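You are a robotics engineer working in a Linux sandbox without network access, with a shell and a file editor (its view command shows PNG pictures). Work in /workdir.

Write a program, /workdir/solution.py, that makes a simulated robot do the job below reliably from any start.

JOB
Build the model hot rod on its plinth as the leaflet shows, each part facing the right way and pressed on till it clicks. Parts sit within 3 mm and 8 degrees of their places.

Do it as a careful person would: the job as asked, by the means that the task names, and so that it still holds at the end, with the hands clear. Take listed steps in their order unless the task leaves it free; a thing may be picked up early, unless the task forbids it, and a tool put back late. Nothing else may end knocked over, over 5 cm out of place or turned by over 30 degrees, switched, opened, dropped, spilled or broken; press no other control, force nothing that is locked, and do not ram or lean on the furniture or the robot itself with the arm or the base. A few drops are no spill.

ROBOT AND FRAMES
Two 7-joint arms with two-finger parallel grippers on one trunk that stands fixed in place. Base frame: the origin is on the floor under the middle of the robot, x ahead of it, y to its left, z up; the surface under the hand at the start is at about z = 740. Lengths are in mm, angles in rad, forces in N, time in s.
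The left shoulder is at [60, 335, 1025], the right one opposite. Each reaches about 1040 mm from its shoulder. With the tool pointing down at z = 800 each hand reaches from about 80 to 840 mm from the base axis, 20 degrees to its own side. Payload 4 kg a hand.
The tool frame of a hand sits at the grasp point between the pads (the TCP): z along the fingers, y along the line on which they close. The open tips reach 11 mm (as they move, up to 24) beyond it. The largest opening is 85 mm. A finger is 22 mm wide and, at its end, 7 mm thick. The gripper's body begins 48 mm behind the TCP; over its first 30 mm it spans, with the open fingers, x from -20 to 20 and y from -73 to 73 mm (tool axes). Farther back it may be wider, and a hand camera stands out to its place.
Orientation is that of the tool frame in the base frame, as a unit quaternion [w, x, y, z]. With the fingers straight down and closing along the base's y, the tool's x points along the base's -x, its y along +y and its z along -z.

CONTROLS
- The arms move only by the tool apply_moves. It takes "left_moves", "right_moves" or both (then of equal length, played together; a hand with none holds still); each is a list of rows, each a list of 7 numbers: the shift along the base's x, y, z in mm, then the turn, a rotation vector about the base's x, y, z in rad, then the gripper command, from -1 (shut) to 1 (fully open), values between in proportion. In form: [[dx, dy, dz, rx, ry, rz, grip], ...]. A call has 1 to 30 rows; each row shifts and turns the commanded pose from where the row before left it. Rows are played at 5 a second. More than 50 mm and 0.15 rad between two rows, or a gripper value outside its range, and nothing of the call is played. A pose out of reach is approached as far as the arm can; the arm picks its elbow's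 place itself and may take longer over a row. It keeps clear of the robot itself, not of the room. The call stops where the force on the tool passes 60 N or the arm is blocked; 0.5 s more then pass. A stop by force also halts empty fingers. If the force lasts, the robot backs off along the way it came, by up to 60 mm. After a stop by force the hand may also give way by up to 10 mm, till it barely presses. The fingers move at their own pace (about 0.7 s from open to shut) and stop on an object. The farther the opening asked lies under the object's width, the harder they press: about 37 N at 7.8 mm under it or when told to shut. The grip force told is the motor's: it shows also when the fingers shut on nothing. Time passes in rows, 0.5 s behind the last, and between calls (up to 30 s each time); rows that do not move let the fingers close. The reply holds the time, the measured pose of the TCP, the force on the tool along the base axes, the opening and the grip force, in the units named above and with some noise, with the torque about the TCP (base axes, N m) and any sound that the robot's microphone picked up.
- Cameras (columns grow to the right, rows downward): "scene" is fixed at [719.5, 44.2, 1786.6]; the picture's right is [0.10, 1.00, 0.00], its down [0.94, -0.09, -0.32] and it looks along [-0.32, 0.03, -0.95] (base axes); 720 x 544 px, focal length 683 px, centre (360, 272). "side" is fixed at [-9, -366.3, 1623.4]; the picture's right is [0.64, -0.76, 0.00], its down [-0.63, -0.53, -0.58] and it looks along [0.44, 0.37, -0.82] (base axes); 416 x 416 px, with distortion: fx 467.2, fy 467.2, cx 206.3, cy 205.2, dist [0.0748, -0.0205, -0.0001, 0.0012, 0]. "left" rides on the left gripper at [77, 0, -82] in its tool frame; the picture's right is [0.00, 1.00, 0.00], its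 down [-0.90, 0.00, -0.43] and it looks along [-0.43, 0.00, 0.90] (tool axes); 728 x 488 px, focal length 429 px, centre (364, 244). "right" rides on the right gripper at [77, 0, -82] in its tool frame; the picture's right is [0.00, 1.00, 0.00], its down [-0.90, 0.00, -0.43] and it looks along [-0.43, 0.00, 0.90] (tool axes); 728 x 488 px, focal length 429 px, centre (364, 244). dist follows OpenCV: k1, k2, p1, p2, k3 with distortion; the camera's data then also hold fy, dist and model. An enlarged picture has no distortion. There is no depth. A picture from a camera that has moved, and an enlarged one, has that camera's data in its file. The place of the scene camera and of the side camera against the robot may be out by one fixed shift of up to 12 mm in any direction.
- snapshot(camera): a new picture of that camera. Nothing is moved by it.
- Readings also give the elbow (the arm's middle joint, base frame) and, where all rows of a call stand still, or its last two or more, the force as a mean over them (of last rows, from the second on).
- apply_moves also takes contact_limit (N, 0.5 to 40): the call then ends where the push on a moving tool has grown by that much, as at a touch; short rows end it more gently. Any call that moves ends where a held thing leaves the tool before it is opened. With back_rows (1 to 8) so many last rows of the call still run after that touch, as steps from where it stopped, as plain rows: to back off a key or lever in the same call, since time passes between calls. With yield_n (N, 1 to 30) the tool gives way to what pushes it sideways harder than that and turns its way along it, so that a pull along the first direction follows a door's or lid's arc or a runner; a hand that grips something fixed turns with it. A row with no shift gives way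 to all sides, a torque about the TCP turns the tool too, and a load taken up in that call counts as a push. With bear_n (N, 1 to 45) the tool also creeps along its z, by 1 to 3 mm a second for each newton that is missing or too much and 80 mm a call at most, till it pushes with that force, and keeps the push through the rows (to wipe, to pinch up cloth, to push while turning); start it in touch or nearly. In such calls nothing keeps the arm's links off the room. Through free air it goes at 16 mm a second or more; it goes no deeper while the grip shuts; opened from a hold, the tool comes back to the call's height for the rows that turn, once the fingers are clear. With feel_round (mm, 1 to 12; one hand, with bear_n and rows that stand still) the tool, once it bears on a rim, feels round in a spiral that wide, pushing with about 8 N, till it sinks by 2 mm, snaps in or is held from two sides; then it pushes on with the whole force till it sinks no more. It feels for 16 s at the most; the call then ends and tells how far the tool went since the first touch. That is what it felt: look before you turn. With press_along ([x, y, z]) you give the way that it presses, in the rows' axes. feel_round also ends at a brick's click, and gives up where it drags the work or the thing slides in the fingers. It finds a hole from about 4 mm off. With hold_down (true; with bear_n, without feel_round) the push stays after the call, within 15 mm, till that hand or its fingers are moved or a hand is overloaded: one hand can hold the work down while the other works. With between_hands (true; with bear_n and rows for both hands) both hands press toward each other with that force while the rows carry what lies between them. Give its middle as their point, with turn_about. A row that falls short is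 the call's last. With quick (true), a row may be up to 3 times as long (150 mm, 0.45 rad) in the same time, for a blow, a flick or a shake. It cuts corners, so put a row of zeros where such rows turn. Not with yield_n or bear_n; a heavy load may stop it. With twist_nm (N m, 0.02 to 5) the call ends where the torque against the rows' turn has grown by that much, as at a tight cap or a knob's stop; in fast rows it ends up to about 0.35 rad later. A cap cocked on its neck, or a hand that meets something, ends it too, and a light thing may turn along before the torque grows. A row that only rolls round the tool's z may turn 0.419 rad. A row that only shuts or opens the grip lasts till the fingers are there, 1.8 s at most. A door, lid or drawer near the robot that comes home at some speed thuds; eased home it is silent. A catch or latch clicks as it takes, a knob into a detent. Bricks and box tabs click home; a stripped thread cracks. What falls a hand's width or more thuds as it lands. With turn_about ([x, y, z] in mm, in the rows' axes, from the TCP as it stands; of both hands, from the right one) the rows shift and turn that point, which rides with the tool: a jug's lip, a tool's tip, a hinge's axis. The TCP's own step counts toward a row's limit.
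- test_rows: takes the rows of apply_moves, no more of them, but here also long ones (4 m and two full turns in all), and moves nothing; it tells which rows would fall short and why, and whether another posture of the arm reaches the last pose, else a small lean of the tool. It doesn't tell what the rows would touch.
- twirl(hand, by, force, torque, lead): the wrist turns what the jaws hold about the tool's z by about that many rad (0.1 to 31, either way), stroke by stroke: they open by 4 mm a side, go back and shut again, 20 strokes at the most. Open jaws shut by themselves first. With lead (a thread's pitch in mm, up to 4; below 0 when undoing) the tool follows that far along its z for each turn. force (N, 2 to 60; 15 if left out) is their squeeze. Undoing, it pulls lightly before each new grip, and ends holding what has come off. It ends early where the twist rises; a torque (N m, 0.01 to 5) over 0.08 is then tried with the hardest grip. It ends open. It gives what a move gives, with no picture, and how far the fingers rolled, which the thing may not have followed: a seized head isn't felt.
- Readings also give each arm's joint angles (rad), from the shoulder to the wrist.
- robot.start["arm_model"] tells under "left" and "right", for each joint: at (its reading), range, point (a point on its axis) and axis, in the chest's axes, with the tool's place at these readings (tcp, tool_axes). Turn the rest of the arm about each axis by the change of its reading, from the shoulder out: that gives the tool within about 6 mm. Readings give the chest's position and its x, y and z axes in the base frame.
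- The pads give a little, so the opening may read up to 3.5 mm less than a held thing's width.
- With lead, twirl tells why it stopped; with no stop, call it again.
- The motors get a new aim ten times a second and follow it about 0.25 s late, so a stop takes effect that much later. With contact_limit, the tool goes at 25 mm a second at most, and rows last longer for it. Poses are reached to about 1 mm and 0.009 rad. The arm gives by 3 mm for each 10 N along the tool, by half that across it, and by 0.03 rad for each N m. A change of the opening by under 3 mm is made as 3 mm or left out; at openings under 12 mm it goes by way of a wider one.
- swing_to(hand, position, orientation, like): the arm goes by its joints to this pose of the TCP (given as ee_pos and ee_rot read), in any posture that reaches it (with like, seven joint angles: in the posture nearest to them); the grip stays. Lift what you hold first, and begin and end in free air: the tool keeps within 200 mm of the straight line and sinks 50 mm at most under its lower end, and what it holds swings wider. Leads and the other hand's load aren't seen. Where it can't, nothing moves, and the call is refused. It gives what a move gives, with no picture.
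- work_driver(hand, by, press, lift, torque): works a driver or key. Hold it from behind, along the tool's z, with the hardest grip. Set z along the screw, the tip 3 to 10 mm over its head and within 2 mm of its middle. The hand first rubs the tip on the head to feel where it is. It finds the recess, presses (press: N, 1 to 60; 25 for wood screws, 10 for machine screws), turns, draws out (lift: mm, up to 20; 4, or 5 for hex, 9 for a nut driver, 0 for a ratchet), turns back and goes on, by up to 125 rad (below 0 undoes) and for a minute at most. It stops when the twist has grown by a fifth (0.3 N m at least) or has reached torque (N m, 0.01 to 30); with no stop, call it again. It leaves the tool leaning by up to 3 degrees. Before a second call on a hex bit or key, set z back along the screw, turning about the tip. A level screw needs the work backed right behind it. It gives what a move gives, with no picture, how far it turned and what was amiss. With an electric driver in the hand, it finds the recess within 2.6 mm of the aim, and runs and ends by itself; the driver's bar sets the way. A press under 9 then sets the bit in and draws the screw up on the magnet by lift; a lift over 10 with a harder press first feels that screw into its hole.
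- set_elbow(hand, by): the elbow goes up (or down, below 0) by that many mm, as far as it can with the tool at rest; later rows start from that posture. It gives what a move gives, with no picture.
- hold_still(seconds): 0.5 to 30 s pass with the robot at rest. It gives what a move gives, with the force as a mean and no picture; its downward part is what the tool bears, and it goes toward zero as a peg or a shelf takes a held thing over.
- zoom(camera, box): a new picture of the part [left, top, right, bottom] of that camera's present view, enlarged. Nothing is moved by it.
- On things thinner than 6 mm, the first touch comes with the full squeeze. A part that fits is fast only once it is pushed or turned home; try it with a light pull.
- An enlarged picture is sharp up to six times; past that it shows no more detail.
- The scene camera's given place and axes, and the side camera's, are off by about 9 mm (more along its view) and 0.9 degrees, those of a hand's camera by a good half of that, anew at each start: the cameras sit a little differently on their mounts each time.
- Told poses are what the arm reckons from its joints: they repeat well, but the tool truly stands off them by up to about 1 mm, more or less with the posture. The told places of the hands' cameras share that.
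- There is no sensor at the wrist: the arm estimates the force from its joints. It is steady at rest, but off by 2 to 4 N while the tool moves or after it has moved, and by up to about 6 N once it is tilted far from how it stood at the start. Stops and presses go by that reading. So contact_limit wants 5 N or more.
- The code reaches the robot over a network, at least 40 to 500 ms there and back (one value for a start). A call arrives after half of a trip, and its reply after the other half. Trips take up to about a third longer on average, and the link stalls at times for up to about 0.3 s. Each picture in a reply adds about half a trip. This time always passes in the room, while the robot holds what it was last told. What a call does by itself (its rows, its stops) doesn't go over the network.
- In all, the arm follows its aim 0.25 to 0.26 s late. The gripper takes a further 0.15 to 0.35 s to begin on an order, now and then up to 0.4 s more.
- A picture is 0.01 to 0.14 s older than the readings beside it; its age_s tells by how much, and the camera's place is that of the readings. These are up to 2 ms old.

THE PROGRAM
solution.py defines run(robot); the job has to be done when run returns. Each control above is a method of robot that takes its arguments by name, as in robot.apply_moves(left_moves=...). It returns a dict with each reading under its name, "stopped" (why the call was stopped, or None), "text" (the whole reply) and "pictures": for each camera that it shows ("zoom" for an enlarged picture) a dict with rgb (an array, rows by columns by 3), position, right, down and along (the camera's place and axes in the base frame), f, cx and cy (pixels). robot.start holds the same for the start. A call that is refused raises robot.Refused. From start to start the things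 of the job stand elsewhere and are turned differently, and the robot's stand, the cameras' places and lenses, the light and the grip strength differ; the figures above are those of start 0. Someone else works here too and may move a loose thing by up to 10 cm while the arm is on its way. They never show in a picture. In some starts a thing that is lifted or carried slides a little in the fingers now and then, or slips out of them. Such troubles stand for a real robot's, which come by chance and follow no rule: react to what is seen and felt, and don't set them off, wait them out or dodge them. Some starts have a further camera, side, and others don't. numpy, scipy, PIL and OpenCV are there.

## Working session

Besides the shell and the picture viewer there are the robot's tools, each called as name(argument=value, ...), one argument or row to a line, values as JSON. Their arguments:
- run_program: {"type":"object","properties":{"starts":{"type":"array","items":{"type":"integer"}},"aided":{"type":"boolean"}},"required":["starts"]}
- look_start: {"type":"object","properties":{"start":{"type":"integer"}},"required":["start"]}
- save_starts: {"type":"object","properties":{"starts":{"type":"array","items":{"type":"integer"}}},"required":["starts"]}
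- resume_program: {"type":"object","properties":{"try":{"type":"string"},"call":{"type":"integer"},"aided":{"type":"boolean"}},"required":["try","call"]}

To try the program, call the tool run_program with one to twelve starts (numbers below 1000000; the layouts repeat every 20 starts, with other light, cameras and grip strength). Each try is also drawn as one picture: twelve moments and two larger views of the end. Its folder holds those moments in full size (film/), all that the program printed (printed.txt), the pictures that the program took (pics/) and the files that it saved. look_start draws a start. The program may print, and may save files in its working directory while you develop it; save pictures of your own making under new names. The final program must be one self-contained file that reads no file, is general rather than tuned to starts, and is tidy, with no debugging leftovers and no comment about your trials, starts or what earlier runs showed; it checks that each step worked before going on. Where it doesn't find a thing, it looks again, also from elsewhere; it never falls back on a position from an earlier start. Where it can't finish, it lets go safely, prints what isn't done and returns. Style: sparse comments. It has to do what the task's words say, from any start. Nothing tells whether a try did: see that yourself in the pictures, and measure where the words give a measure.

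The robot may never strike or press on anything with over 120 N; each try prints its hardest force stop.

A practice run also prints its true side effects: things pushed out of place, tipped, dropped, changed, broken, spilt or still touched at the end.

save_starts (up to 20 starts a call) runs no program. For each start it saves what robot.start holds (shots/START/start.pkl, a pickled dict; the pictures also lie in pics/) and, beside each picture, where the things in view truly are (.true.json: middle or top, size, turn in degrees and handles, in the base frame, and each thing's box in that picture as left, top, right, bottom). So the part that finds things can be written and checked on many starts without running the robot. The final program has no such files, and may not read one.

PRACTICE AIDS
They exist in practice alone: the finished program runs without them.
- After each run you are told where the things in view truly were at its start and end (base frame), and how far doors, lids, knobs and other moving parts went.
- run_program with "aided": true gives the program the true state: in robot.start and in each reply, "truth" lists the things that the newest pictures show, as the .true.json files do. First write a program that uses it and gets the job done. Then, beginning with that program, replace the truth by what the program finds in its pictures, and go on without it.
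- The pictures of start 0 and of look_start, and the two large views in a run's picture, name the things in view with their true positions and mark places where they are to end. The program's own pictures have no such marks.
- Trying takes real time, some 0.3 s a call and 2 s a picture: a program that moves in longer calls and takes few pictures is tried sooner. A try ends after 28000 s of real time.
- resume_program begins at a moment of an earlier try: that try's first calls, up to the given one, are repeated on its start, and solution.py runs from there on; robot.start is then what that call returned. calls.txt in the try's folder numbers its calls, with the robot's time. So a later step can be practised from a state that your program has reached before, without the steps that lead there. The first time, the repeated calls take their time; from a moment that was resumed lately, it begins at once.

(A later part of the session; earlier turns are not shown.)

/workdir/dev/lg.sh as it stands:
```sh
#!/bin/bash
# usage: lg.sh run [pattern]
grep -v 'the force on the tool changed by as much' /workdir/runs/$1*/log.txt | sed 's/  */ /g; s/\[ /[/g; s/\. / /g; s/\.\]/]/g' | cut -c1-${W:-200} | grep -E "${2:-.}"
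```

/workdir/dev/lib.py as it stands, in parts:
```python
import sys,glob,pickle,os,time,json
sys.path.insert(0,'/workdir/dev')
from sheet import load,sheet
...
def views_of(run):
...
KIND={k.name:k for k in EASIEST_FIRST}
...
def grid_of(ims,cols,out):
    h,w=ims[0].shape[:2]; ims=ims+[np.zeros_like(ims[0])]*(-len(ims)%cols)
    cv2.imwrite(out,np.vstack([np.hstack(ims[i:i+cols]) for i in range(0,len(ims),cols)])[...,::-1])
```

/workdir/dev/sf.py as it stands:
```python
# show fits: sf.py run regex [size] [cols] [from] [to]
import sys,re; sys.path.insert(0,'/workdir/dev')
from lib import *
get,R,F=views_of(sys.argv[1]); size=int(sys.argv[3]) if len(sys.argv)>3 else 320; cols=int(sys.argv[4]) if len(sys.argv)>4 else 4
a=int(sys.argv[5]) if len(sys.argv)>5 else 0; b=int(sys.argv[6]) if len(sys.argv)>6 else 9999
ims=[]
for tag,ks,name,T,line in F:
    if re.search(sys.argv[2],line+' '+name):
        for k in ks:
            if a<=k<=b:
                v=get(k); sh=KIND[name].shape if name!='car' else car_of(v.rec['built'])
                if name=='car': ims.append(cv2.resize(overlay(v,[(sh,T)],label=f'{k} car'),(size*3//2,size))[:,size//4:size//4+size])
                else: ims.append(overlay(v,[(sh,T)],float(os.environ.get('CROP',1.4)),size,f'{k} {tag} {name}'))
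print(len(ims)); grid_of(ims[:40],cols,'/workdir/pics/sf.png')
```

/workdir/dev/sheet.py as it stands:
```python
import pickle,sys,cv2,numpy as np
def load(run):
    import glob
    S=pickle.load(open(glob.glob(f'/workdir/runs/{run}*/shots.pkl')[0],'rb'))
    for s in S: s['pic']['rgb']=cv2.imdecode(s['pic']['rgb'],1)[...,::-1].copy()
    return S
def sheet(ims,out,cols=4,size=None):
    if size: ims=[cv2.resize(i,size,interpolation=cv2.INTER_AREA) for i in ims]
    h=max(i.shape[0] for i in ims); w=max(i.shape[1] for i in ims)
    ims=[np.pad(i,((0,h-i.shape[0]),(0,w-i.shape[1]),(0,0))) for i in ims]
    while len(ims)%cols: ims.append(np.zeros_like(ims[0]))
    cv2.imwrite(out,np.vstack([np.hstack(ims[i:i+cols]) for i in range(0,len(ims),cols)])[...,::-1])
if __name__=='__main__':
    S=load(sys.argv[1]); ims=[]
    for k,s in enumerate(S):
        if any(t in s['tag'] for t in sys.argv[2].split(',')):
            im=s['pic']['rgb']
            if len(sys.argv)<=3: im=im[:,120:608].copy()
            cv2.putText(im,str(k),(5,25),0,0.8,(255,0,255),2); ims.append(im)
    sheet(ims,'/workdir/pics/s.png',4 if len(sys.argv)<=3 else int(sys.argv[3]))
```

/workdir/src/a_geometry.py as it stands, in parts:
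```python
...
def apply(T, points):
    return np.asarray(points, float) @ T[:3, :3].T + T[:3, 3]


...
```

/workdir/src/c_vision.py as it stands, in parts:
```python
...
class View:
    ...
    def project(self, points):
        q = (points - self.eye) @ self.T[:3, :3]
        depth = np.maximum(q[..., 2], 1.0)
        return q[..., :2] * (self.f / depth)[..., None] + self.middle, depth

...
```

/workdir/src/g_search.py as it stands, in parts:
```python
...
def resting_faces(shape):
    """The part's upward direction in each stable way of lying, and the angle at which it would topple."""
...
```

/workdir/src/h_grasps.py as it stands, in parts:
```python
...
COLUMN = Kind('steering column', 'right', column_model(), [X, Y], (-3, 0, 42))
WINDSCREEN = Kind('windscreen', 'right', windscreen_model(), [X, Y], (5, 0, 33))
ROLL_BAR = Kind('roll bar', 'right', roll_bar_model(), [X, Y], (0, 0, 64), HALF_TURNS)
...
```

```bash
cd /workdir && cat src/c_vision.py src/c_zcolour.py src/g_search.py
```

```text
# ---------------------------------------------------------------- pictures

def sample(image, uv):
    """The image at pixel positions of shape (rows, columns, 2); zero outside it."""
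    return cv2.remap(image, np.ascontiguousarray(uv, np.float32), None, cv2.INTER_LINEAR)


def saturate(contrast):
    return contrast / (contrast + 0.035)


def contrast_along(field, normal):
    nx, ny = normal[:, :1], normal[:, 1:]
    return np.sqrt(np.maximum(field[..., 0] * (nx * nx - ny * ny) + field[..., 1] * 2 * nx * ny, 0))


class View:
    """A picture, the pose of its camera, and the solids that stand in the way in it."""

    def __init__(self, picture, correction=np.eye(4)):
        U, _, Vt = np.linalg.svd(np.array([picture[k] for k in ('right', 'down', 'along')], float).T)
        self.told = pose(picture['position'], U @ Vt)
        self.T = self.told @ correction
        self.rgb, self.f = np.ascontiguousarray(picture['rgb']), picture['f']
        self.middle = np.array([picture['cx'], picture['cy']]) - 0.5
        self.size = np.array(self.rgb.shape[1::-1])
        self.blockers = []
        self.levels = {}

    @property
    def eye(self):
        return self.T[:3, 3]

    @cached_property
    def softened(self):
        return cv2.GaussianBlur(self.rgb, (0, 0), self.f / 430)

    @cached_property
    def wood(self):
        """The colour that the table has round each 16th pixel."""
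        pixels = np.float32(self.softened[::16, ::16])
        warmth, green, _ = np.moveaxis(tints(pixels, self.hand.wood), -1, 0)
        weight = np.float32((abs(warmth) < 0.075) & (abs(green) < 0.04) & (self.free[::16, ::16] > 0))[..., None]
        spread = 25 * self.f / 16 / np.linalg.norm(self.on_level(self.size / 2, TABLE) - self.eye).clip(100, 600)
        sums = cv2.GaussianBlur(np.dstack([pixels * weight, weight]), (0, 0), spread)
        usual = self.hand.wood * np.median(pixels) / self.hand.wood.mean()
        return np.float32((sums[..., :3] + 0.02 * usual) / (sums[..., 3:] + 0.02))

    def colours(self, uv):
        return tints(sample(self.softened, uv), sample(self.wood, np.clip(uv, 0, self.size - 17) / 16))

    def project(self, points):
        q = (points - self.eye) @ self.T[:3, :3]
        depth = np.maximum(q[..., 2], 1.0)
        return q[..., :2] * (self.f / depth)[..., None] + self.middle, depth

    def rays(self, uv):
        xy = (np.asarray(uv, float) - self.middle) / self.f
        return unit(np.concatenate([xy, np.ones_like(xy[..., :1])], -1) @ self.T[:3, :3].T)

    def on_level(self, uv, z):
        rays = self.rays(uv)
        return self.eye + rays * ((z - self.eye[2]) / np.minimum(rays[..., 2:], -1e-3))

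    def shows(self, points, border=3):
        uv, _ = self.project(points)
        seen = ((uv > border) & (uv < self.size - 1 - border)).all(1)
        for solid, T in self.blockers:
            k, back = np.flatnonzero(seen), inverse(T)
            if len(k):
                seen[k] = ~solid.hides(apply(back, points[k]), apply(back, self.eye))
        return seen

    def behind(self, blockers):
        """The same view with more solids in the way."""
        view = copy(self)
        view.blockers = self.blockers + list(blockers)
        view.__dict__.pop('free', None)
        return view

    @cached_property
    def free(self):
        """255 where no blocker is in the way."""
        free = np.full(self.rgb.shape[:2], 255, np.uint8)
        for solid, T in self.blockers:
            for piece in solid.pieces:
                uv, depth = self.project(apply(T, piece))
                if depth.min() > 15:
                    cv2.fillConvexPoly(free, cv2.convexHull(uv.astype(np.int32)), 0)
        return cv2.erode(free, np.ones((15, 15)))

    def edge_field(self, level):
        """Squared relative contrast at double its direction's angle, at 1 / 2**level of the size."""
        if level not in self.levels:
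            image = self.rgb.astype(np.float32)
            for _ in range(level):
                image = cv2.pyrDown(image)
            image = cv2.GaussianBlur(image, (0, 0), 0.5 if level else 0.8)
            gx, gy = (cv2.Scharr(image, -1, *d, scale=1 / 32) for d in ((1, 0), (0, 1)))
            light = cv2.GaussianBlur(image.mean(2), (0, 0), 2.0) + 0.15 * image.mean() + 4
            field = np.dstack([(gx * gx - gy * gy).sum(2), 2 * (gx * gy).sum(2)])
            self.levels[level] = field / (light * light)[..., None]
        return self.levels[level]

    def edge_lines(self, points, tangents):
        """Pixel, image normal, and the world direction (in px per mm) that moves the edge along it."""
        uv, depth = self.project(points)
        along = unit(self.project(points + 0.1 * tangents)[0] - uv)
        normal = np.stack([-along[..., 1], along[..., 0]], -1)
        lean = -(normal * (uv - self.middle)).sum(-1) / self.f
        way = np.concatenate([normal, lean[..., None]], -1) @ self.T[:3, :3].T
        return uv, normal, way * (self.f / depth)[..., None]


def stitched(tiles):
    """Two rows of two pictures as one, with their exposures evened out."""
    def ratio(a, b):
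        return np.median((a.mean((1, 2)) + 1) / (b.mean((1, 2)) + 1))

    (a, b), (c, d) = tiles
    b = b * ratio(a[:, -2:], b[:, :2])
    c = c * ratio(a[-2:].swapaxes(0, 1), c[:2].swapaxes(0, 1))
    d = d * np.sqrt(ratio(c[:, -2:], d[:, :2]) * ratio(b[-2:].swapaxes(0, 1), d[:2].swapaxes(0, 1)))
    return np.vstack([np.hstack([a, b]), np.hstack([c, d])]).clip(0, 255).astype(np.uint8)


def visible_edges(view, shape, T):
    k = shape.seen_edges(apply(inverse(T), view.eye))
    return k[view.shows(apply(T, shape.edge_points[k]))]


def slide_onto(view, shape, T, reach):
    """The shift of the shape across the line of sight, within reach, that suits the picture best."""
    k = visible_edges(view, shape, T)
    if len(k) < 10:
        return np.zeros(3)
    uv, normal, way = view.edge_lines(apply(T, shape.edge_points[k]), shape.tangents[k] @ T[:3, :3].T)
    scale = np.linalg.norm(way, axis=1).mean()
    level = int(np.clip(np.log2(reach * scale / 10), 0, 3))
    steps = np.arange(-np.ceil(reach * scale / 2 ** level), np.ceil(reach * scale / 2 ** level) + 1)
    shifts = np.stack(np.meshgrid(steps, steps), -1).reshape(-1, 2)
    field = sample(view.edge_field(level), uv[:, None] / 2 ** level + shifts)
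    scores = shape.lengths[k] @ saturate(contrast_along(field, normal))
    return view.T[:3, :2] @ shifts[scores.argmax()] * 2 ** level / scale


class Matches:
    """The strongest image edges that lie within reach (mm) of each visible edge point of a shape."""

    def __init__(self, views, shape, T, reach, every=1):
        self.pivot = apply(T, shape.centre)
        found = [self.search(view, shape, T, reach, every) for view in views]
        self.index, self.ways, self.offsets, self.strengths, self.pixels = map(np.concatenate, zip(*found))
        self.lengths = shape.lengths[self.index] * every
        arms = apply(T, shape.edge_points[self.index]) - self.pivot
        self.jacobian = np.hstack([self.ways, np.cross(arms, self.ways)]).astype(np.float32)

    @staticmethod
    def search(view, shape, T, reach, every):
        k = visible_edges(view, shape, T)[::every]
        if not len(k):
            return k, np.zeros((0, 3)), np.zeros((0, 3)), np.zeros((0, 3)), np.zeros(0)
        uv, normal, way = view.edge_lines(apply(T, shape.edge_points[k]), shape.tangents[k] @ T[:3, :3].T)
        scale = np.linalg.norm(way, axis=1, keepdims=True)
        span = max(1.5 * reach * scale.mean(), 3)
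        level = int(np.clip(np.log2(span / 7), 0, 3))
        steps = np.arange(-np.ceil(span / 2 ** level) - 1, np.ceil(span / 2 ** level) + 2)
        field = sample(view.edge_field(level), uv[:, None] / 2 ** level + steps[:, None] * normal[:, None])
        contrast = contrast_along(field, normal)
        before, here, after = contrast[:, :-2], contrast[:, 1:-1], contrast[:, 2:]
        at = steps[1:-1] + np.clip(0.5 * (after - before) / np.maximum(2 * here - before - after, 1e-6), -1, 1)
        strength = np.where((here >= before) & (here > after), saturate(here), 0)
        best = np.arange(len(k))[:, None], np.argsort(-strength, axis=1)[:, :3]
        return k, way / scale, np.float32(at[best] * 2 ** level / scale), strength[best], 2 ** level / scale[:, 0]

    def nearest(self, steps, width):
        """For each step of the pose and each point: the offset of the edge it suits best, and how well."""
        width = np.float32(np.hypot(width, 0.55 * self.pixels))[:, None]
        misses = self.offsets - (np.float32(steps) @ self.jacobian.T)[..., None]
        suits = self.strengths * np.exp(-0.5 * np.minimum((misses / width) ** 2, 60))
        return self.offsets[np.arange(len(self.index)), suits.argmax(-1)], suits.max(-1)

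    def support(self):
        """How well each edge point is borne out by the picture, from 0 to 1."""
        return self.nearest(np.zeros(6), 0.3)[1]

    def information(self):
        return (self.jacobian.T * (self.lengths * self.support())) @ self.jacobian


def fit(views, shape, T, reaches=(3, 1.5, 0.8), stiffness=np.zeros((6, 6)), home=None, starts=24, every=1):
    """Moves the shape onto the pictures' edges, from several starts; stiffness (6x6) holds it to the pose home."""
    home = T if home is None else home
    scale = np.repeat([1, 0.6 * shape.radius], 3)
    draws = np.random.default_rng(0).normal(size=(starts, 6)) * (np.arange(starts) > 0)[:, None]
    for reach in reaches:
        m = Matches(views, shape, T, reach, every)
        away = np.r_[apply(home, shape.centre) - m.pivot, turn_vector(home[:3, :3] @ T[:3, :3].T)]
        spread = np.linalg.inv(np.diag((2.5 * scale / reach) ** 2) + stiffness / 10)
        steps = draws[:starts if reach > 1 else 1] @ np.linalg.cholesky(spread).T
        products = (m.jacobian[:, :, None] * m.jacobian[:, None]).reshape(-1, 36)
        damping = np.diag(0.5 * scale ** 2)
        for width in reach * np.array([0.35, 0.3, 0.25, 0.2, 0.2]):
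            offsets, suits = m.nearest(steps, width)
            w = np.float32(m.lengths * suits)
            H = (w @ products).reshape(-1, 6, 6) + stiffness + damping
            g = (w * offsets) @ m.jacobian + stiffness @ away + steps @ damping
            steps = np.linalg.solve(H, g[..., None])[..., 0]
        strain = np.einsum('ki,ij,kj->k', steps - away, stiffness, steps - away)
        T = nudged(T, steps[(m.nearest(steps, 0.2 * reach)[1] @ m.lengths - 0.5 * strain).argmax()], m.pivot)
    return T


def edge_support(views, shape, T):
    """Mean support of the shape's visible edges, and how many mm of them show."""
    m = Matches(views, shape, T, 0.8)
    return m.lengths @ m.support() / max(m.lengths.sum(), 1.0), m.lengths.sum()


# Warmth, greenness and log brightness against the wood: mean, spread, and the cost of another colour.
PAINTS = {
    'wood': ((0, 0.005, -0.1), (0.025, 0.02, 0.6), 0),
    'steel': ((-0.135, -0.02, 0), (0.04, 0.025, 0.7), 0.1),
    'glass': ((-0.19, -0.01, 0), (0.06, 0.03, 0.6), 0.3),
    'black': ((-0.14, -0.025, -1.0), (0.06, 0.03, 0.4), 0.5),
    'grille': ((-0.12, -0.02, -0.5), (0.07, 0.03, 0.8), 0.6),
    'white': ((-0.125, -0.02, 0.3), (0.04, 0.02, 0.4), 0.5),
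    'cream': ((-0.06, 0.01, 0.35), (0.035, 0.015, 0.4), 0.15),
    'orange': ((0.22, -0.04, -0.2), (0.08, 0.025, 0.6), 0.5),
    'blue': ((-0.42, -0.09, -0.1), (0.12, 0.04, 0.7), 0.5),
    'brass': ((0.2, 0.07, -0.3), (0.08, 0.025, 0.8), 0.5),
    'yellow': ((0.25, 0.11, -0.1), (0.09, 0.035, 0.6), 0.5),
    'green': ((-0.13, 0.17, -0.5), (0.08, 0.06, 0.6), 0.5),
    'red': ((0.35, -0.18, -0.8), (0.15, 0.07, 0.8), 0.5)}
COLOUR_WEIGHT = 0.12


def tints(rgb, wood):
    q = (rgb + np.float32(4)) / np.float32(wood + 4)
    total = q.sum(-1)
    return np.stack([(q[..., 0] - q[..., 2]) / total, 1.5 * q[..., 1] / total - 0.5, np.log(total / 3)], -1)


def likeness(colours, paint):
    mean, spread, _ = PAINTS[paint]
    return np.exp(-0.5 * (((colours - np.float32(mean)) / np.float32(spread)) ** 2).sum(-1))


def paint_evidence(colours, paint):
    """From about 1 where the colours are those of the paint to below 0 where they are not."""
    if paint not in PAINTS:
        return np.zeros(colours.shape[:-1], np.float32)
    own, cost = likeness(colours, paint), PAINTS[paint][2]
    return (1 + cost) * own / (own + likeness(colours, 'wood') + 0.1) - cost


def paint_support(views, shape, T):
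    """Mean evidence for the paints of the shape's visible faces, and how many square mm of them show."""
    total = area = 0.0
    for view in views:
        k, areas = shape.seen_spots(apply(inverse(T), view.eye))
        points = apply(T, shape.spots[k])
        seen = view.shows(points)
        if seen.any():
            paints, areas = shape.spot_paints[k[seen]], areas[seen]
            colours = view.colours(view.project(points[seen])[0][None])[0]
            total += sum(areas[paints == p] @ paint_evidence(colours[paints == p], p) for p in set(paints))
            area += areas.sum()
    return total / max(area, 1.0), area


# ---------------------------------------------------------------- finding the parts

SIGHTS = sphere_points(240)
BEARINGS = np.arange(8) * np.pi / 8


def upright_on(ups, count):
    """All turns, count for each, that bring these directions of a part upward."""
    spins = np.array([turn(a * Z) for a in np.arange(count) * 2 * np.pi / count])
    return (spins[None] @ np.array([frame(up, across(up)).T for up in ups])[:, None]).reshape(-1, 3, 3)


def resting_faces(shape):
    """The part's upward direction in each stable way of lying, and the angle at which it would topple."""
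    inner = np.random.default_rng(0).uniform(shape.low, shape.high, (20000, 3))
    weight = inner[shape.distance(inner) < 0].mean(0)
    hull, found = ConvexHull(shape.corners), []
    sides = np.diff(shape.corners[hull.simplices], axis=1)
    for plane in hull.equations[np.argsort(-np.linalg.norm(np.cross(sides[:, 0], sides[:, 1]), axis=1))]:
        if all(plane[:3] @ up > -0.985 for up, _ in found):
            local = (shape.corners - weight) @ frame(plane[:3], across(plane[:3]))
            height = local[:, 2].max()
            margin = -ConvexHull(local[local[:, 2] > height - 0.15, :2], qhull_options='QJ').equations[:, 2].max()
            if margin > 0.3:
                found.append((-plane[:3], np.arctan2(margin, height)))
    return found


class Templates:
    """What a shape shows from each of many directions, as a fixed number of edge and surface points."""
    EDGES, SPOTS = 64, 24

    def __init__(self, shape):
        self.shape = shape
        edges, spots, self.weights = [], [], []
        for sight in SIGHTS:
            eye = shape.centre + 400 * sight
            k = shape.seen_edges(eye)
            lengths = np.cumsum(shape.lengths[k] * np.linalg.norm(np.cross(shape.tangents[k], sight), axis=1))
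            edges.append(k[np.searchsorted(lengths, (np.arange(self.EDGES) + 0.5) / self.EDGES * lengths[-1])])
            k, areas = shape.seen_spots(eye)
            areas = np.cumsum(areas)
            spots.append(k[np.searchsorted(areas, (np.arange(self.SPOTS) + 0.5) / self.SPOTS * areas[-1])])
            self.weights.append(np.r_[[lengths[-1] / self.EDGES] * self.EDGES,
                                      [COLOUR_WEIGHT * areas[-1] / self.SPOTS] * self.SPOTS])
        self.points = np.float32(np.hstack([shape.edge_points[edges], shape.spots[spots]]) - shape.centre)
        self.tangents, self.weights = np.float32(shape.tangents[edges]), np.float32(self.weights)
        self.paints, layers = np.unique(shape.spot_paints[spots].astype(str), return_inverse=True)
        self.layers = layers.reshape(len(SIGHTS), -1) + len(BEARINGS)

    def evidence(self, view, uv, pixels, reach):
        """Layers of the picture round uv, in cells: edges by their bearing, then the paints."""
        steps = (np.arange(4 * reach + 2) - 2 * reach - 0.5) * pixels / 2
        at = uv + np.stack(np.meshgrid(steps, steps), -1)
        level = int(np.clip(np.log2(pixels / 1.7), 0, 3))
        field = sample(view.edge_field(level), at / 2 ** level)
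        size = np.linalg.norm(field, axis=2, keepdims=True) + 1e-9
        agree = np.maximum(-field @ np.float32([np.cos(2 * BEARINGS), np.sin(2 * BEARINGS)]) / size, 0)
        edges = cv2.dilate(saturate(np.sqrt(size)) * agree ** 2, np.ones((3, 3)))
        edges -= 0.2 + 0.4 * cv2.blur(edges.mean(2), (7, 7))[..., None]
        colours = view.colours(at)
        layers = np.dstack([edges] + [paint_evidence(colours, paint) for paint in self.paints])
        layers *= sample(view.free, at)[..., None] / 255
        return layers.reshape(2 * reach + 1, 2, 2 * reach + 1, 2, -1).mean((1, 3)).transpose(2, 0, 1)

    def scores(self, view, place, turns, heights, moves, cell):
        """The evidence in one view for each turn of the shape, at each move from the place."""
        uv, depth = view.project(place)
        pixels = cell * view.f / depth
        to_cells = (view.project(place + np.eye(3))[0] - uv) / pixels
        sight = (unit(view.eye - place) @ turns @ SIGHTS.T).argmax(1)
        carry = np.float32(turns.transpose(0, 2, 1) @ to_cells)
        cells = np.rint(self.points[sight] @ carry + np.float32(heights[:, None, None] * to_cells[2])).astype(int)
        along = self.tangents[sight] @ carry
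        bearing = np.rint(np.arctan2(along[..., 1], along[..., 0]) / BEARINGS[1]).astype(int) % len(BEARINGS)
        shifts, which = np.unique(np.rint(moves @ to_cells).astype(int), axis=0, return_inverse=True)
        reach = abs(cells).max() + abs(shifts).max()
        width = 2 * reach + 1
        index = (np.hstack([bearing, self.layers[sight]]) * width + cells[..., 1] + reach) * width + cells[..., 0] + reach
        used = np.zeros((len(BEARINGS) + len(self.paints)) * width ** 2, bool)
        used[index] = True
        table = np.float32(self.evidence(view, uv, pixels, reach)).ravel()[np.flatnonzero(used)[:, None] + shifts @ [1, width]]
        rows = np.arange(len(turns) + 1) * index.shape[1]
        matrix = csr_matrix((self.weights[sight].ravel(), (np.cumsum(used) - 1)[index].ravel(), rows),
                            (len(turns), len(table)))
        return (matrix @ table)[:, which.ravel()]

    def search(self, views, xy, turns, floors, count):
        """The likeliest distinct poses near a spot of the table, each with its score."""
        shape = self.shape
        cell = shape.radius / 11
        corners = shape.outermost - shape.centre
        heights = -(turns[:, 2] @ corners.T).min(1) - 10
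        place = np.r_[xy, TABLE + 10]
        moves = np.array([(i * cell, j * cell, floor - TABLE) for i in range(-8, 9) for j in range(-8, 9)
                          for floor in floors if i * i + j * j <= 68])
        total = np.zeros((len(turns), len(moves)), np.float32)
        for view in views:
            total += self.scores(view, place, turns, heights, moves, cell) / len(views)
            keep = np.argsort(-total.max(1))[:max(len(turns) // 4, 400)]
            total, turns, heights = total[keep], turns[keep], heights[keep]
        found = []
        for scores, R, height in zip(total, turns, heights):
            if all(np.trace(T[:3, :3].T @ R) < 1 + 2 * np.cos(0.4) for _, T in found):
                found.append((scores.max(), pose(place + moves[scores.argmax()] + height * Z - R @ shape.centre, R)))
                if len(found) == count:
                    break
        return found


def judge(views, shape, T):
    """How much of the pictures a pose accounts for, and how well it does so (about 0.3 to 1 if right)."""
    (edges, length), (paints, area) = edge_support(views, shape, T), paint_support(views, shape, T)
    score = (edges - 0.2) * length + COLOUR_WEIGHT * paints * area
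    return score / len(views), score / (0.5 * length + 0.7 * COLOUR_WEIGHT * area + 40)


def likely_spots(views, kind, middle, half, count):
    """Places in a patch of the table that have the part's paints."""
    grid, shape = table_grid(middle, half, 3.0), kind.shape
    paints, shares = np.unique(shape.spot_paints.astype(str), return_counts=True)
    total = seen = 0
    for view in views:
        uv = view.project(np.dstack([grid, np.full(grid.shape[:2], TABLE + 18)]))[0]
        colours, free = view.colours(uv), sample(view.free, uv) / 255
        total = total + free * np.max([np.minimum(3 * share / shares.sum(), 1) * paint_evidence(colours, paint).clip(0)
                                       for paint, share in zip(paints, shares)], 0)
        seen = seen + free
    response = cv2.GaussianBlur(total / (seen + 1), (0, 0), min(shape.radius / 8, 4))
    spots = []
    while len(spots) < count and response.max() > 0.02:
        spots.append(grid[np.unravel_index(response.argmax(), response.shape)])
        response[np.linalg.norm(grid - spots[-1], axis=2) < 0.8 * shape.radius] = 0
    return spots


def sightings(views, kind, spots, floors=(TABLE, TABLE + BOARD), guesses=(), count=5):
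    """Fitted poses of a part at these spots, the best first, as (score, quality, pose)."""
    rough = []
    for xy in spots:
        seeing = [view for view in views if view.shows(np.r_[xy, TABLE + 20][None], 15)[0]] or views
        rough += kind.templates.search(seeing, xy, kind.turns, floors, count)
    rough.sort(key=lambda pair: -pair[0])
    fitted = [fit(views, kind.shape, T) for T in [*guesses, *(T for _, T in rough[:count])]]
    return sorted([(*judge(views, kind.shape, T), T) for T in fitted], key=lambda found: -found[0])


def search_patch(views, kinds, middle, half, floors=(TABLE, TABLE + BOARD)):
    """Finds one part for each entry of kinds, as far as they show; gives (kind, pose) pairs."""
    found, missing = [], sorted(kinds, key=EASIEST_FIRST.index)
    for count, least in ((3, 0.4), (5, 0.3), (8, 0.22)):
        for kind in list(missing):
            spots = likely_spots(views, kind, middle, half, count)
            for _, quality, T in sightings(views, kind, spots, floors)[:1]:
                if quality > least:
                    found.append((kind, T))
                    missing.remove(kind)
                    views = [view.behind([(kind.shape, T)]) for view in views]
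    return found
```

```bash
cd /workdir && cat > /tmp/w1.py <<'E'
import sys; sys.path.insert(0,'/workdir/dev')
from lib import *
get,R,F=views_of('020')
ims=[]
TT={}
for tag,ks,name,T,line in F:
    if name=='windscreen':
        for k in ks: TT[k]=T
for k in (77,78,83,84,89,90,102,103,101):
    v=get(k); T=TT[k]; sh=KIND['windscreen'].shape
    uv=v.project(apply(T,sh.corners))[0]; c=(uv.min(0)+uv.max(0))/2; r=(uv.max(0)-uv.min(0)).max()/2*1.15
    s=640/2/r; o=c-[r,r*0.75]
    im=cv2.warpAffine((255*(v.rgb/255.)**0.8).astype('u1'),np.array([[s,0,-o[0]*s],[0,s,-o[1]*s]]),(640,480),flags=cv2.INTER_CUBIC)
    cv2.putText(im,str(k),(4,16),0,0.5,(255,0,255),1); ims.append(im)
    print(k,v.f,s)
grid_of(ims,3,'/workdir/pics/w1.png')
print(np.degrees([a for _,a in resting_faces(sh)]),[u for u,_ in resting_faces(sh)])
E
python3 /tmp/w1.py
```

```text
77 1143.8 2.0261845584363614
78 857.9 2.4003634606944324
83 857.9 2.250860372608082
84 857.9 2.3084855259859545
89 857.9 2.0559198071579
90 857.9 2.096582002448767
102 857.9 1.9927981431560349
103 857.9 2.160522878249169
101 686.3 1.6661968509276996
[56.16 28.93 32.45  1.79  1.79] [array([-1.  , -0.  ,  0.02]), array([ 0.93, -0.  , -0.38]), array([0., 0., 1.]), array([-0.01,  1.  ,  0.  ]), array([-0.01, -1.  ,  0.  ])]
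```

View /workdir/pics/w1.png

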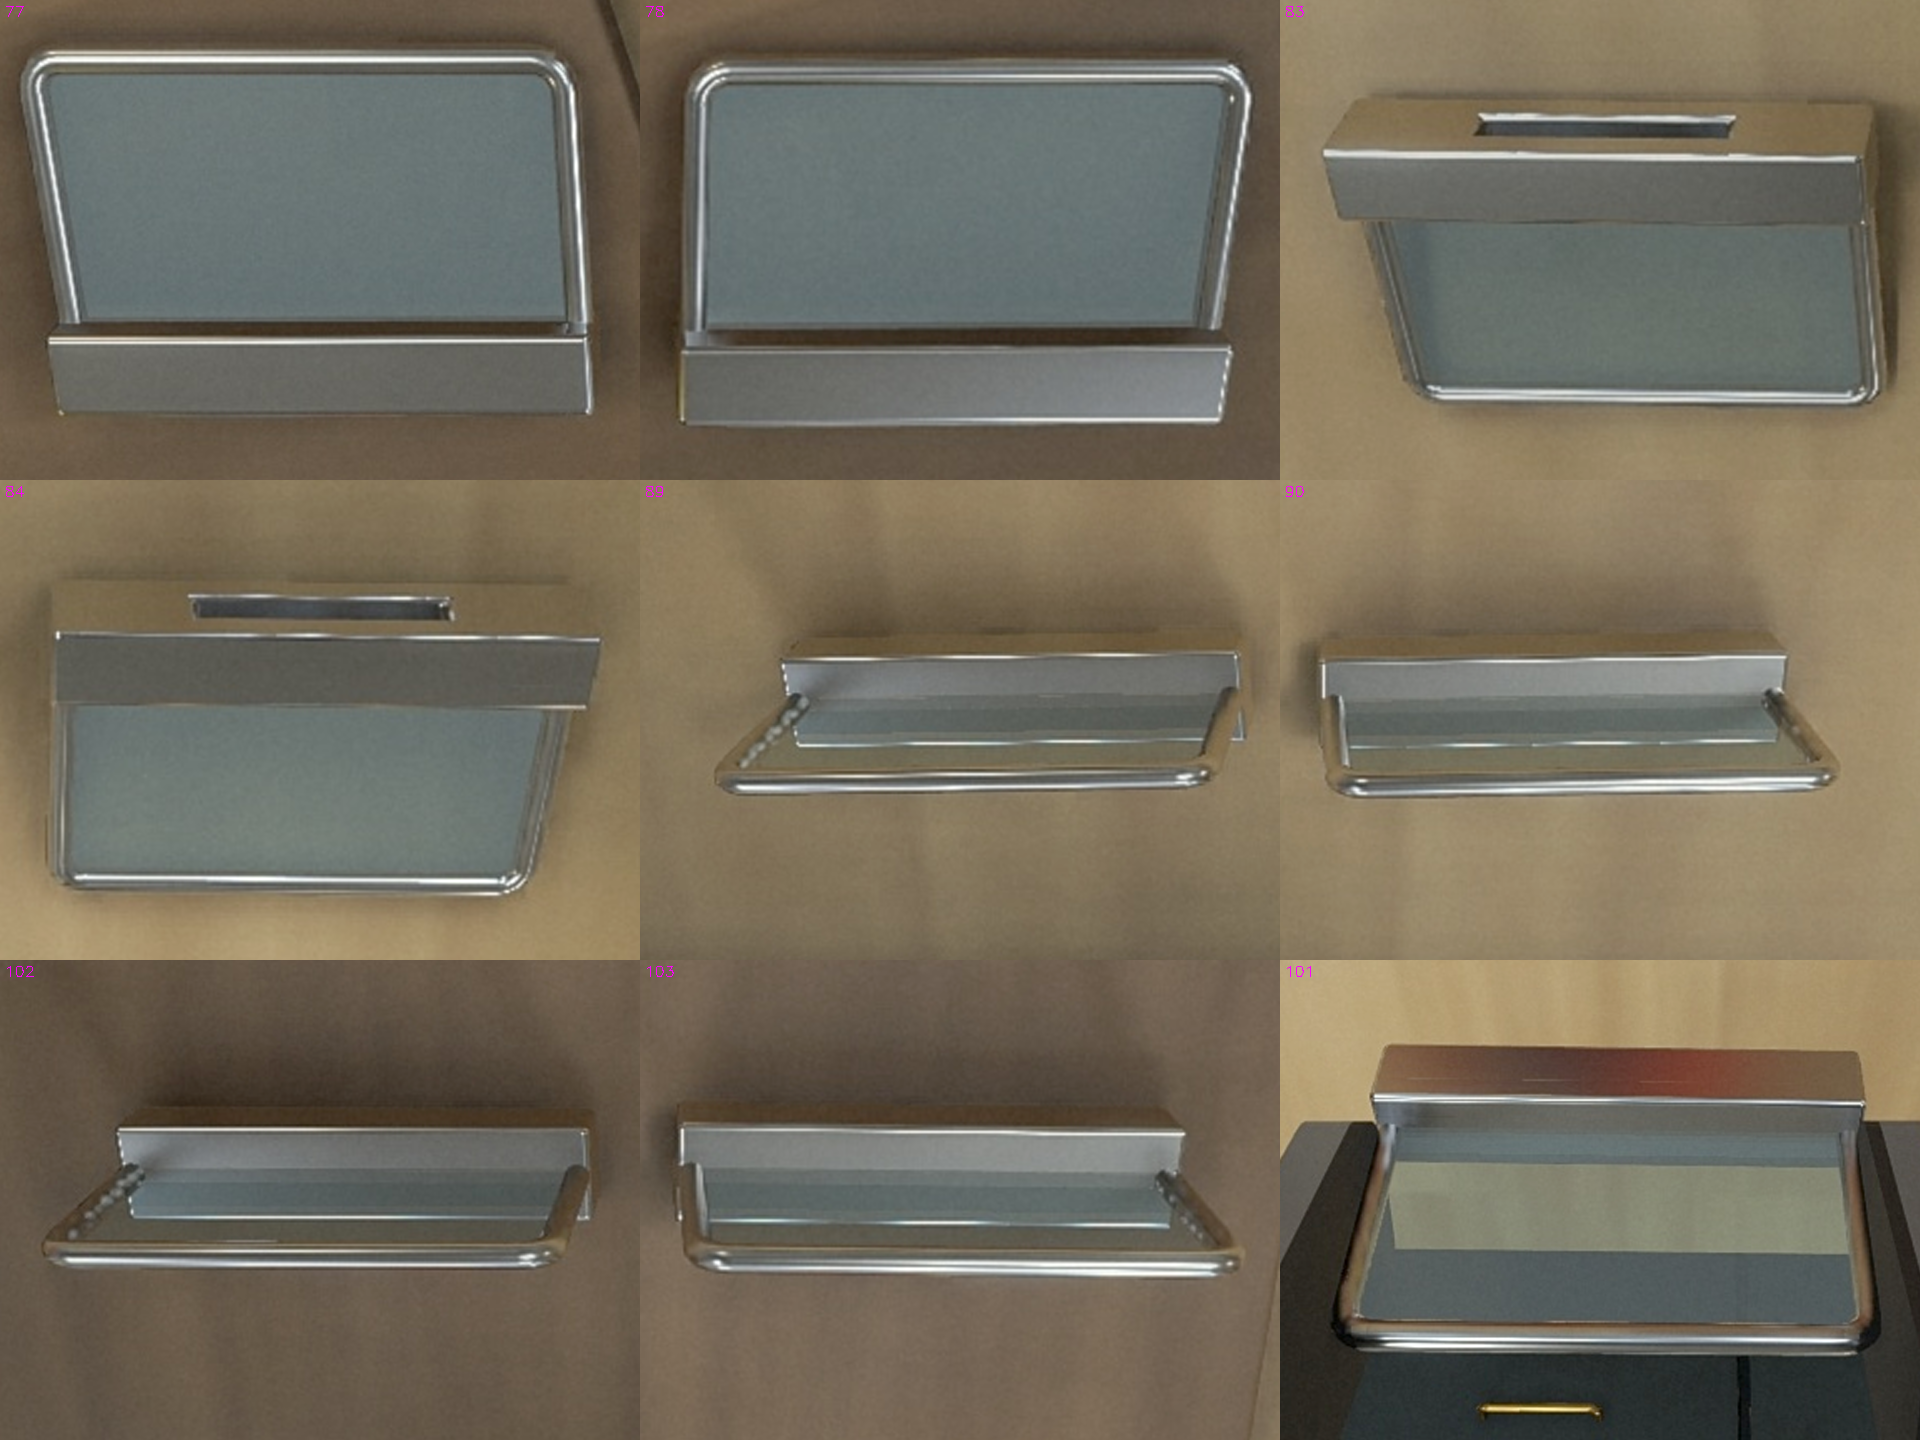

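```bash
cd /workdir && for r in 012 013 014 015 016 017 018 019 020; do W=150 dev/lg.sh $r ' plan | grip ' 2>/dev/null | awk '/ plan /{n=$6" "$7} / grip /&&!/TROUBLE/{print n, $6, $7, $8}'; done | sort | uniq | column -c 200; W=190 dev/lg.sh 020 'hold|off|fed|FELT|press|examine' | awk '$1>=940 && $1<=1264' | cut -d' ' -f1,4- | head -60
```

```text
940 v32 hold (0.56 0.52) 0.56 [0.03 -0.04 0.19] [0.38 0.87 0.15]
945 v34 hold (0.56 0.54) 0.56 [0.09 -0.09 0.21] [0.34 0.05 0.12]
949 v35 off [-0.35 0.11 0.27] [0.5 0.4 -1.9] room 8.77 tilt 1.26
951 v35 fed 1.17 [-0.25 0.91 1.17] [0.6 2.1 4.7]
957 v35 press [9.9 13.1 16.1 19.2 20.9 25 ] [-3.5 -2.1 23.1] [0.2 0 -1.5] 58.00
972 v38 examine steering column 0.90 (1.71 0.01) (203 202 140 109 102 101)
986 v39 hold (0.39 0.60) 0.60 [0.51 0.58 2.67] [0.15 0.2 0.85]
990 v40 hold (0.65 0.63) 0.65 [-0.11 0 -0.05] [0.04 0.26 0.22]
993 v40 fed 1.70 [-0.48 -0.01 1.7 ] [-0.9 1.1 4 ]
1004 v42 examine steering column 0.20 (18.43 2.61) (44 33 32 23 16 -24)
1042 v48 examine steering column 0.81 (0.60 0.02) (189 188 183 115 109 106)
1053 v49 hold (0.49 0.69) 0.69 [0.8 -0.64 -0.79] [0.01 -0.21 0.37]
1056 v49 fed 4.15 [0.9 -1.1 4.1] [2.8 -0.1 3.8]
1070 v51 examine steering column 0.78 (2.01 0.02) (187 184 139 126 121 105)
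1083 v52 hold (0.48 0.60) 0.60 [0.33 -0.49 -1.32] [-0.17 -0.38 0.33]
1088 v54 hold (0.57 0.63) 0.63 [-0.21 -0.19 -0.92] [-0.14 -0.02 0.11]
1092 v55 off [0.33 -0.25 -0.12] [1.4 0.1 0.4] room 2.87 tilt 21.95
1097 v55 fed 5.38 [0.4 -0 5.4] [-1.2 -2.4 10.5]
1098 v55 FELT [-1.56 -0.65 1.58] [-0.2 0.5 6.4] .597, -0.363, 0.635, -1.862]
1102 v55 press [9.2 12.3 15.1 16.4] [-2.7 -1.9 16.8] [1 0 -1.6] 22.80
1117 v58 examine seat 0.66 (2.23 0.01) (212 211 142 117 110 108)
1129 v59 hold (0.44 0.56) 0.56 [0.31 -0.1 -1.12] [0.1 3.4 -0.4]
1132 v60 hold (0.57 0.55) 0.57 [-0.07 -0.04 -0.07] [0.04 -0.04 -0.15]
1134 v60 fed 1.99 [-0.07 -0.12 1.99] [-1.1 0.2 5.3]
1148 v62 examine seat 0.66 (2.29 0.05) (174 167 96 91 86 76)
1159 v63 hold (0.53 0.56) 0.56 [-0.02 -0.08 -0.26] [-0.19 -2.18 0.3 ]
1164 v65 hold (0.58 0.60) 0.60 [0.23 0.07 0.6 ] [0.6 1.88 0.16]
1168 v66 off [-0.31 -0.94 -0.13] [0.9 1.4 -0.2] room 5.12 tilt 3.07
1173 v66 fed 4.27 [-0 -1.2 4.3] [-2.1 -2.8 10.6]
1174 v66 FELT [-2.91 -1.96 0.77] [1.8 1.3 4.3] 382, -2.608, -1.035, -1.052]
1181 v66 press [7 10.4 12.1 16.9 20.1 23.4 25.3] [-3.7 -3.5 25.1] [0.5 0 -1.4] 8.00
1196 v69 examine seat 0.77 (2.09 0.03) (211 208 189 107 87 60)
1209 v70 hold (0.63 0.68) 0.68 [1.01 -0.09 0.73] [0.14 1.5 -0.11]
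1211 v70 fed 1.86 [0.6 -0.59 1.86] [-0.9 -0.4 3.5]
1224 v72 examine seat 0.72 (2.31 0.06) (188 187 113 107 102 94)
1235 v73 hold (0.39 0.58) 0.58 [-0.27 0.73 0 ] [0.34 -1.36 0.78]
1240 v75 hold (0.53 0.54) 0.54 [0.83 -0.1 -0.82] [-0.64 -0.14 -0.34]
1244 v76 off [0.11 0.31 0.04] [-0.1 0.1 -0.5] room 4.02 tilt 2.99
1248 v76 fed 3.54 [0.5 0.6 3.5] [-1.2 -2.2 9.5]
1249 v76 FELT [-0.68 1 1.04] [1.1 3.7 5.7] , 1.229, 0.414, 1.112, 2.269]
1257 v76 press [9.5 12.9 15.4 18.5 21.5 24.6 27.7 30.7] [-4.9 -2.1 30.2] [-0.1 0.5 -0.4] 8.00bash: column: command not found
```

```bash
cd /workdir && for r in 012 013 014 015 016 017 018 019 020; do W=150 dev/lg.sh $r ' plan | grip ' 2>/dev/null | awk '/ plan /&&!/press/{n=$6} / grip /&&!/TROUBLE/{print n, $6, $7}'; done | sort | uniq | tr '\n' ';'; CROP=1.5 python3 dev/sf.py 020 'seat|column' 260 7 36 76
```

```text
air 28.00 28.10;blower 15.20 14.70;blower 20.00 19.80;body 58.00 57.40;engine 0.00 39.49;engine 42.40 39.49;exhaust 31.20 31.10;headlamp 12.00 11.60;headlamp 58.00 57.57;headlamp 58.00 57.70;narrow 39.20 39.70;narrow 39.20 39.90;radiator 34.00 33.80;roll 45.20 44.93;roll 5.20 5.18;seat 22.00 21.40;seat 8.00 8.60;steering 14.00 13.20;steering 15.20 14.40;steering 22.80 22.51;tank 23.60 23.88;tank 42.00 40.80;wide 48.80 49.70;windscreen 0.00 50.80;windscreen 51.60 50.58;windscreen 51.60 50.80;windscreen 52.40 50.60;windscreen 52.40 50.80;31
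```

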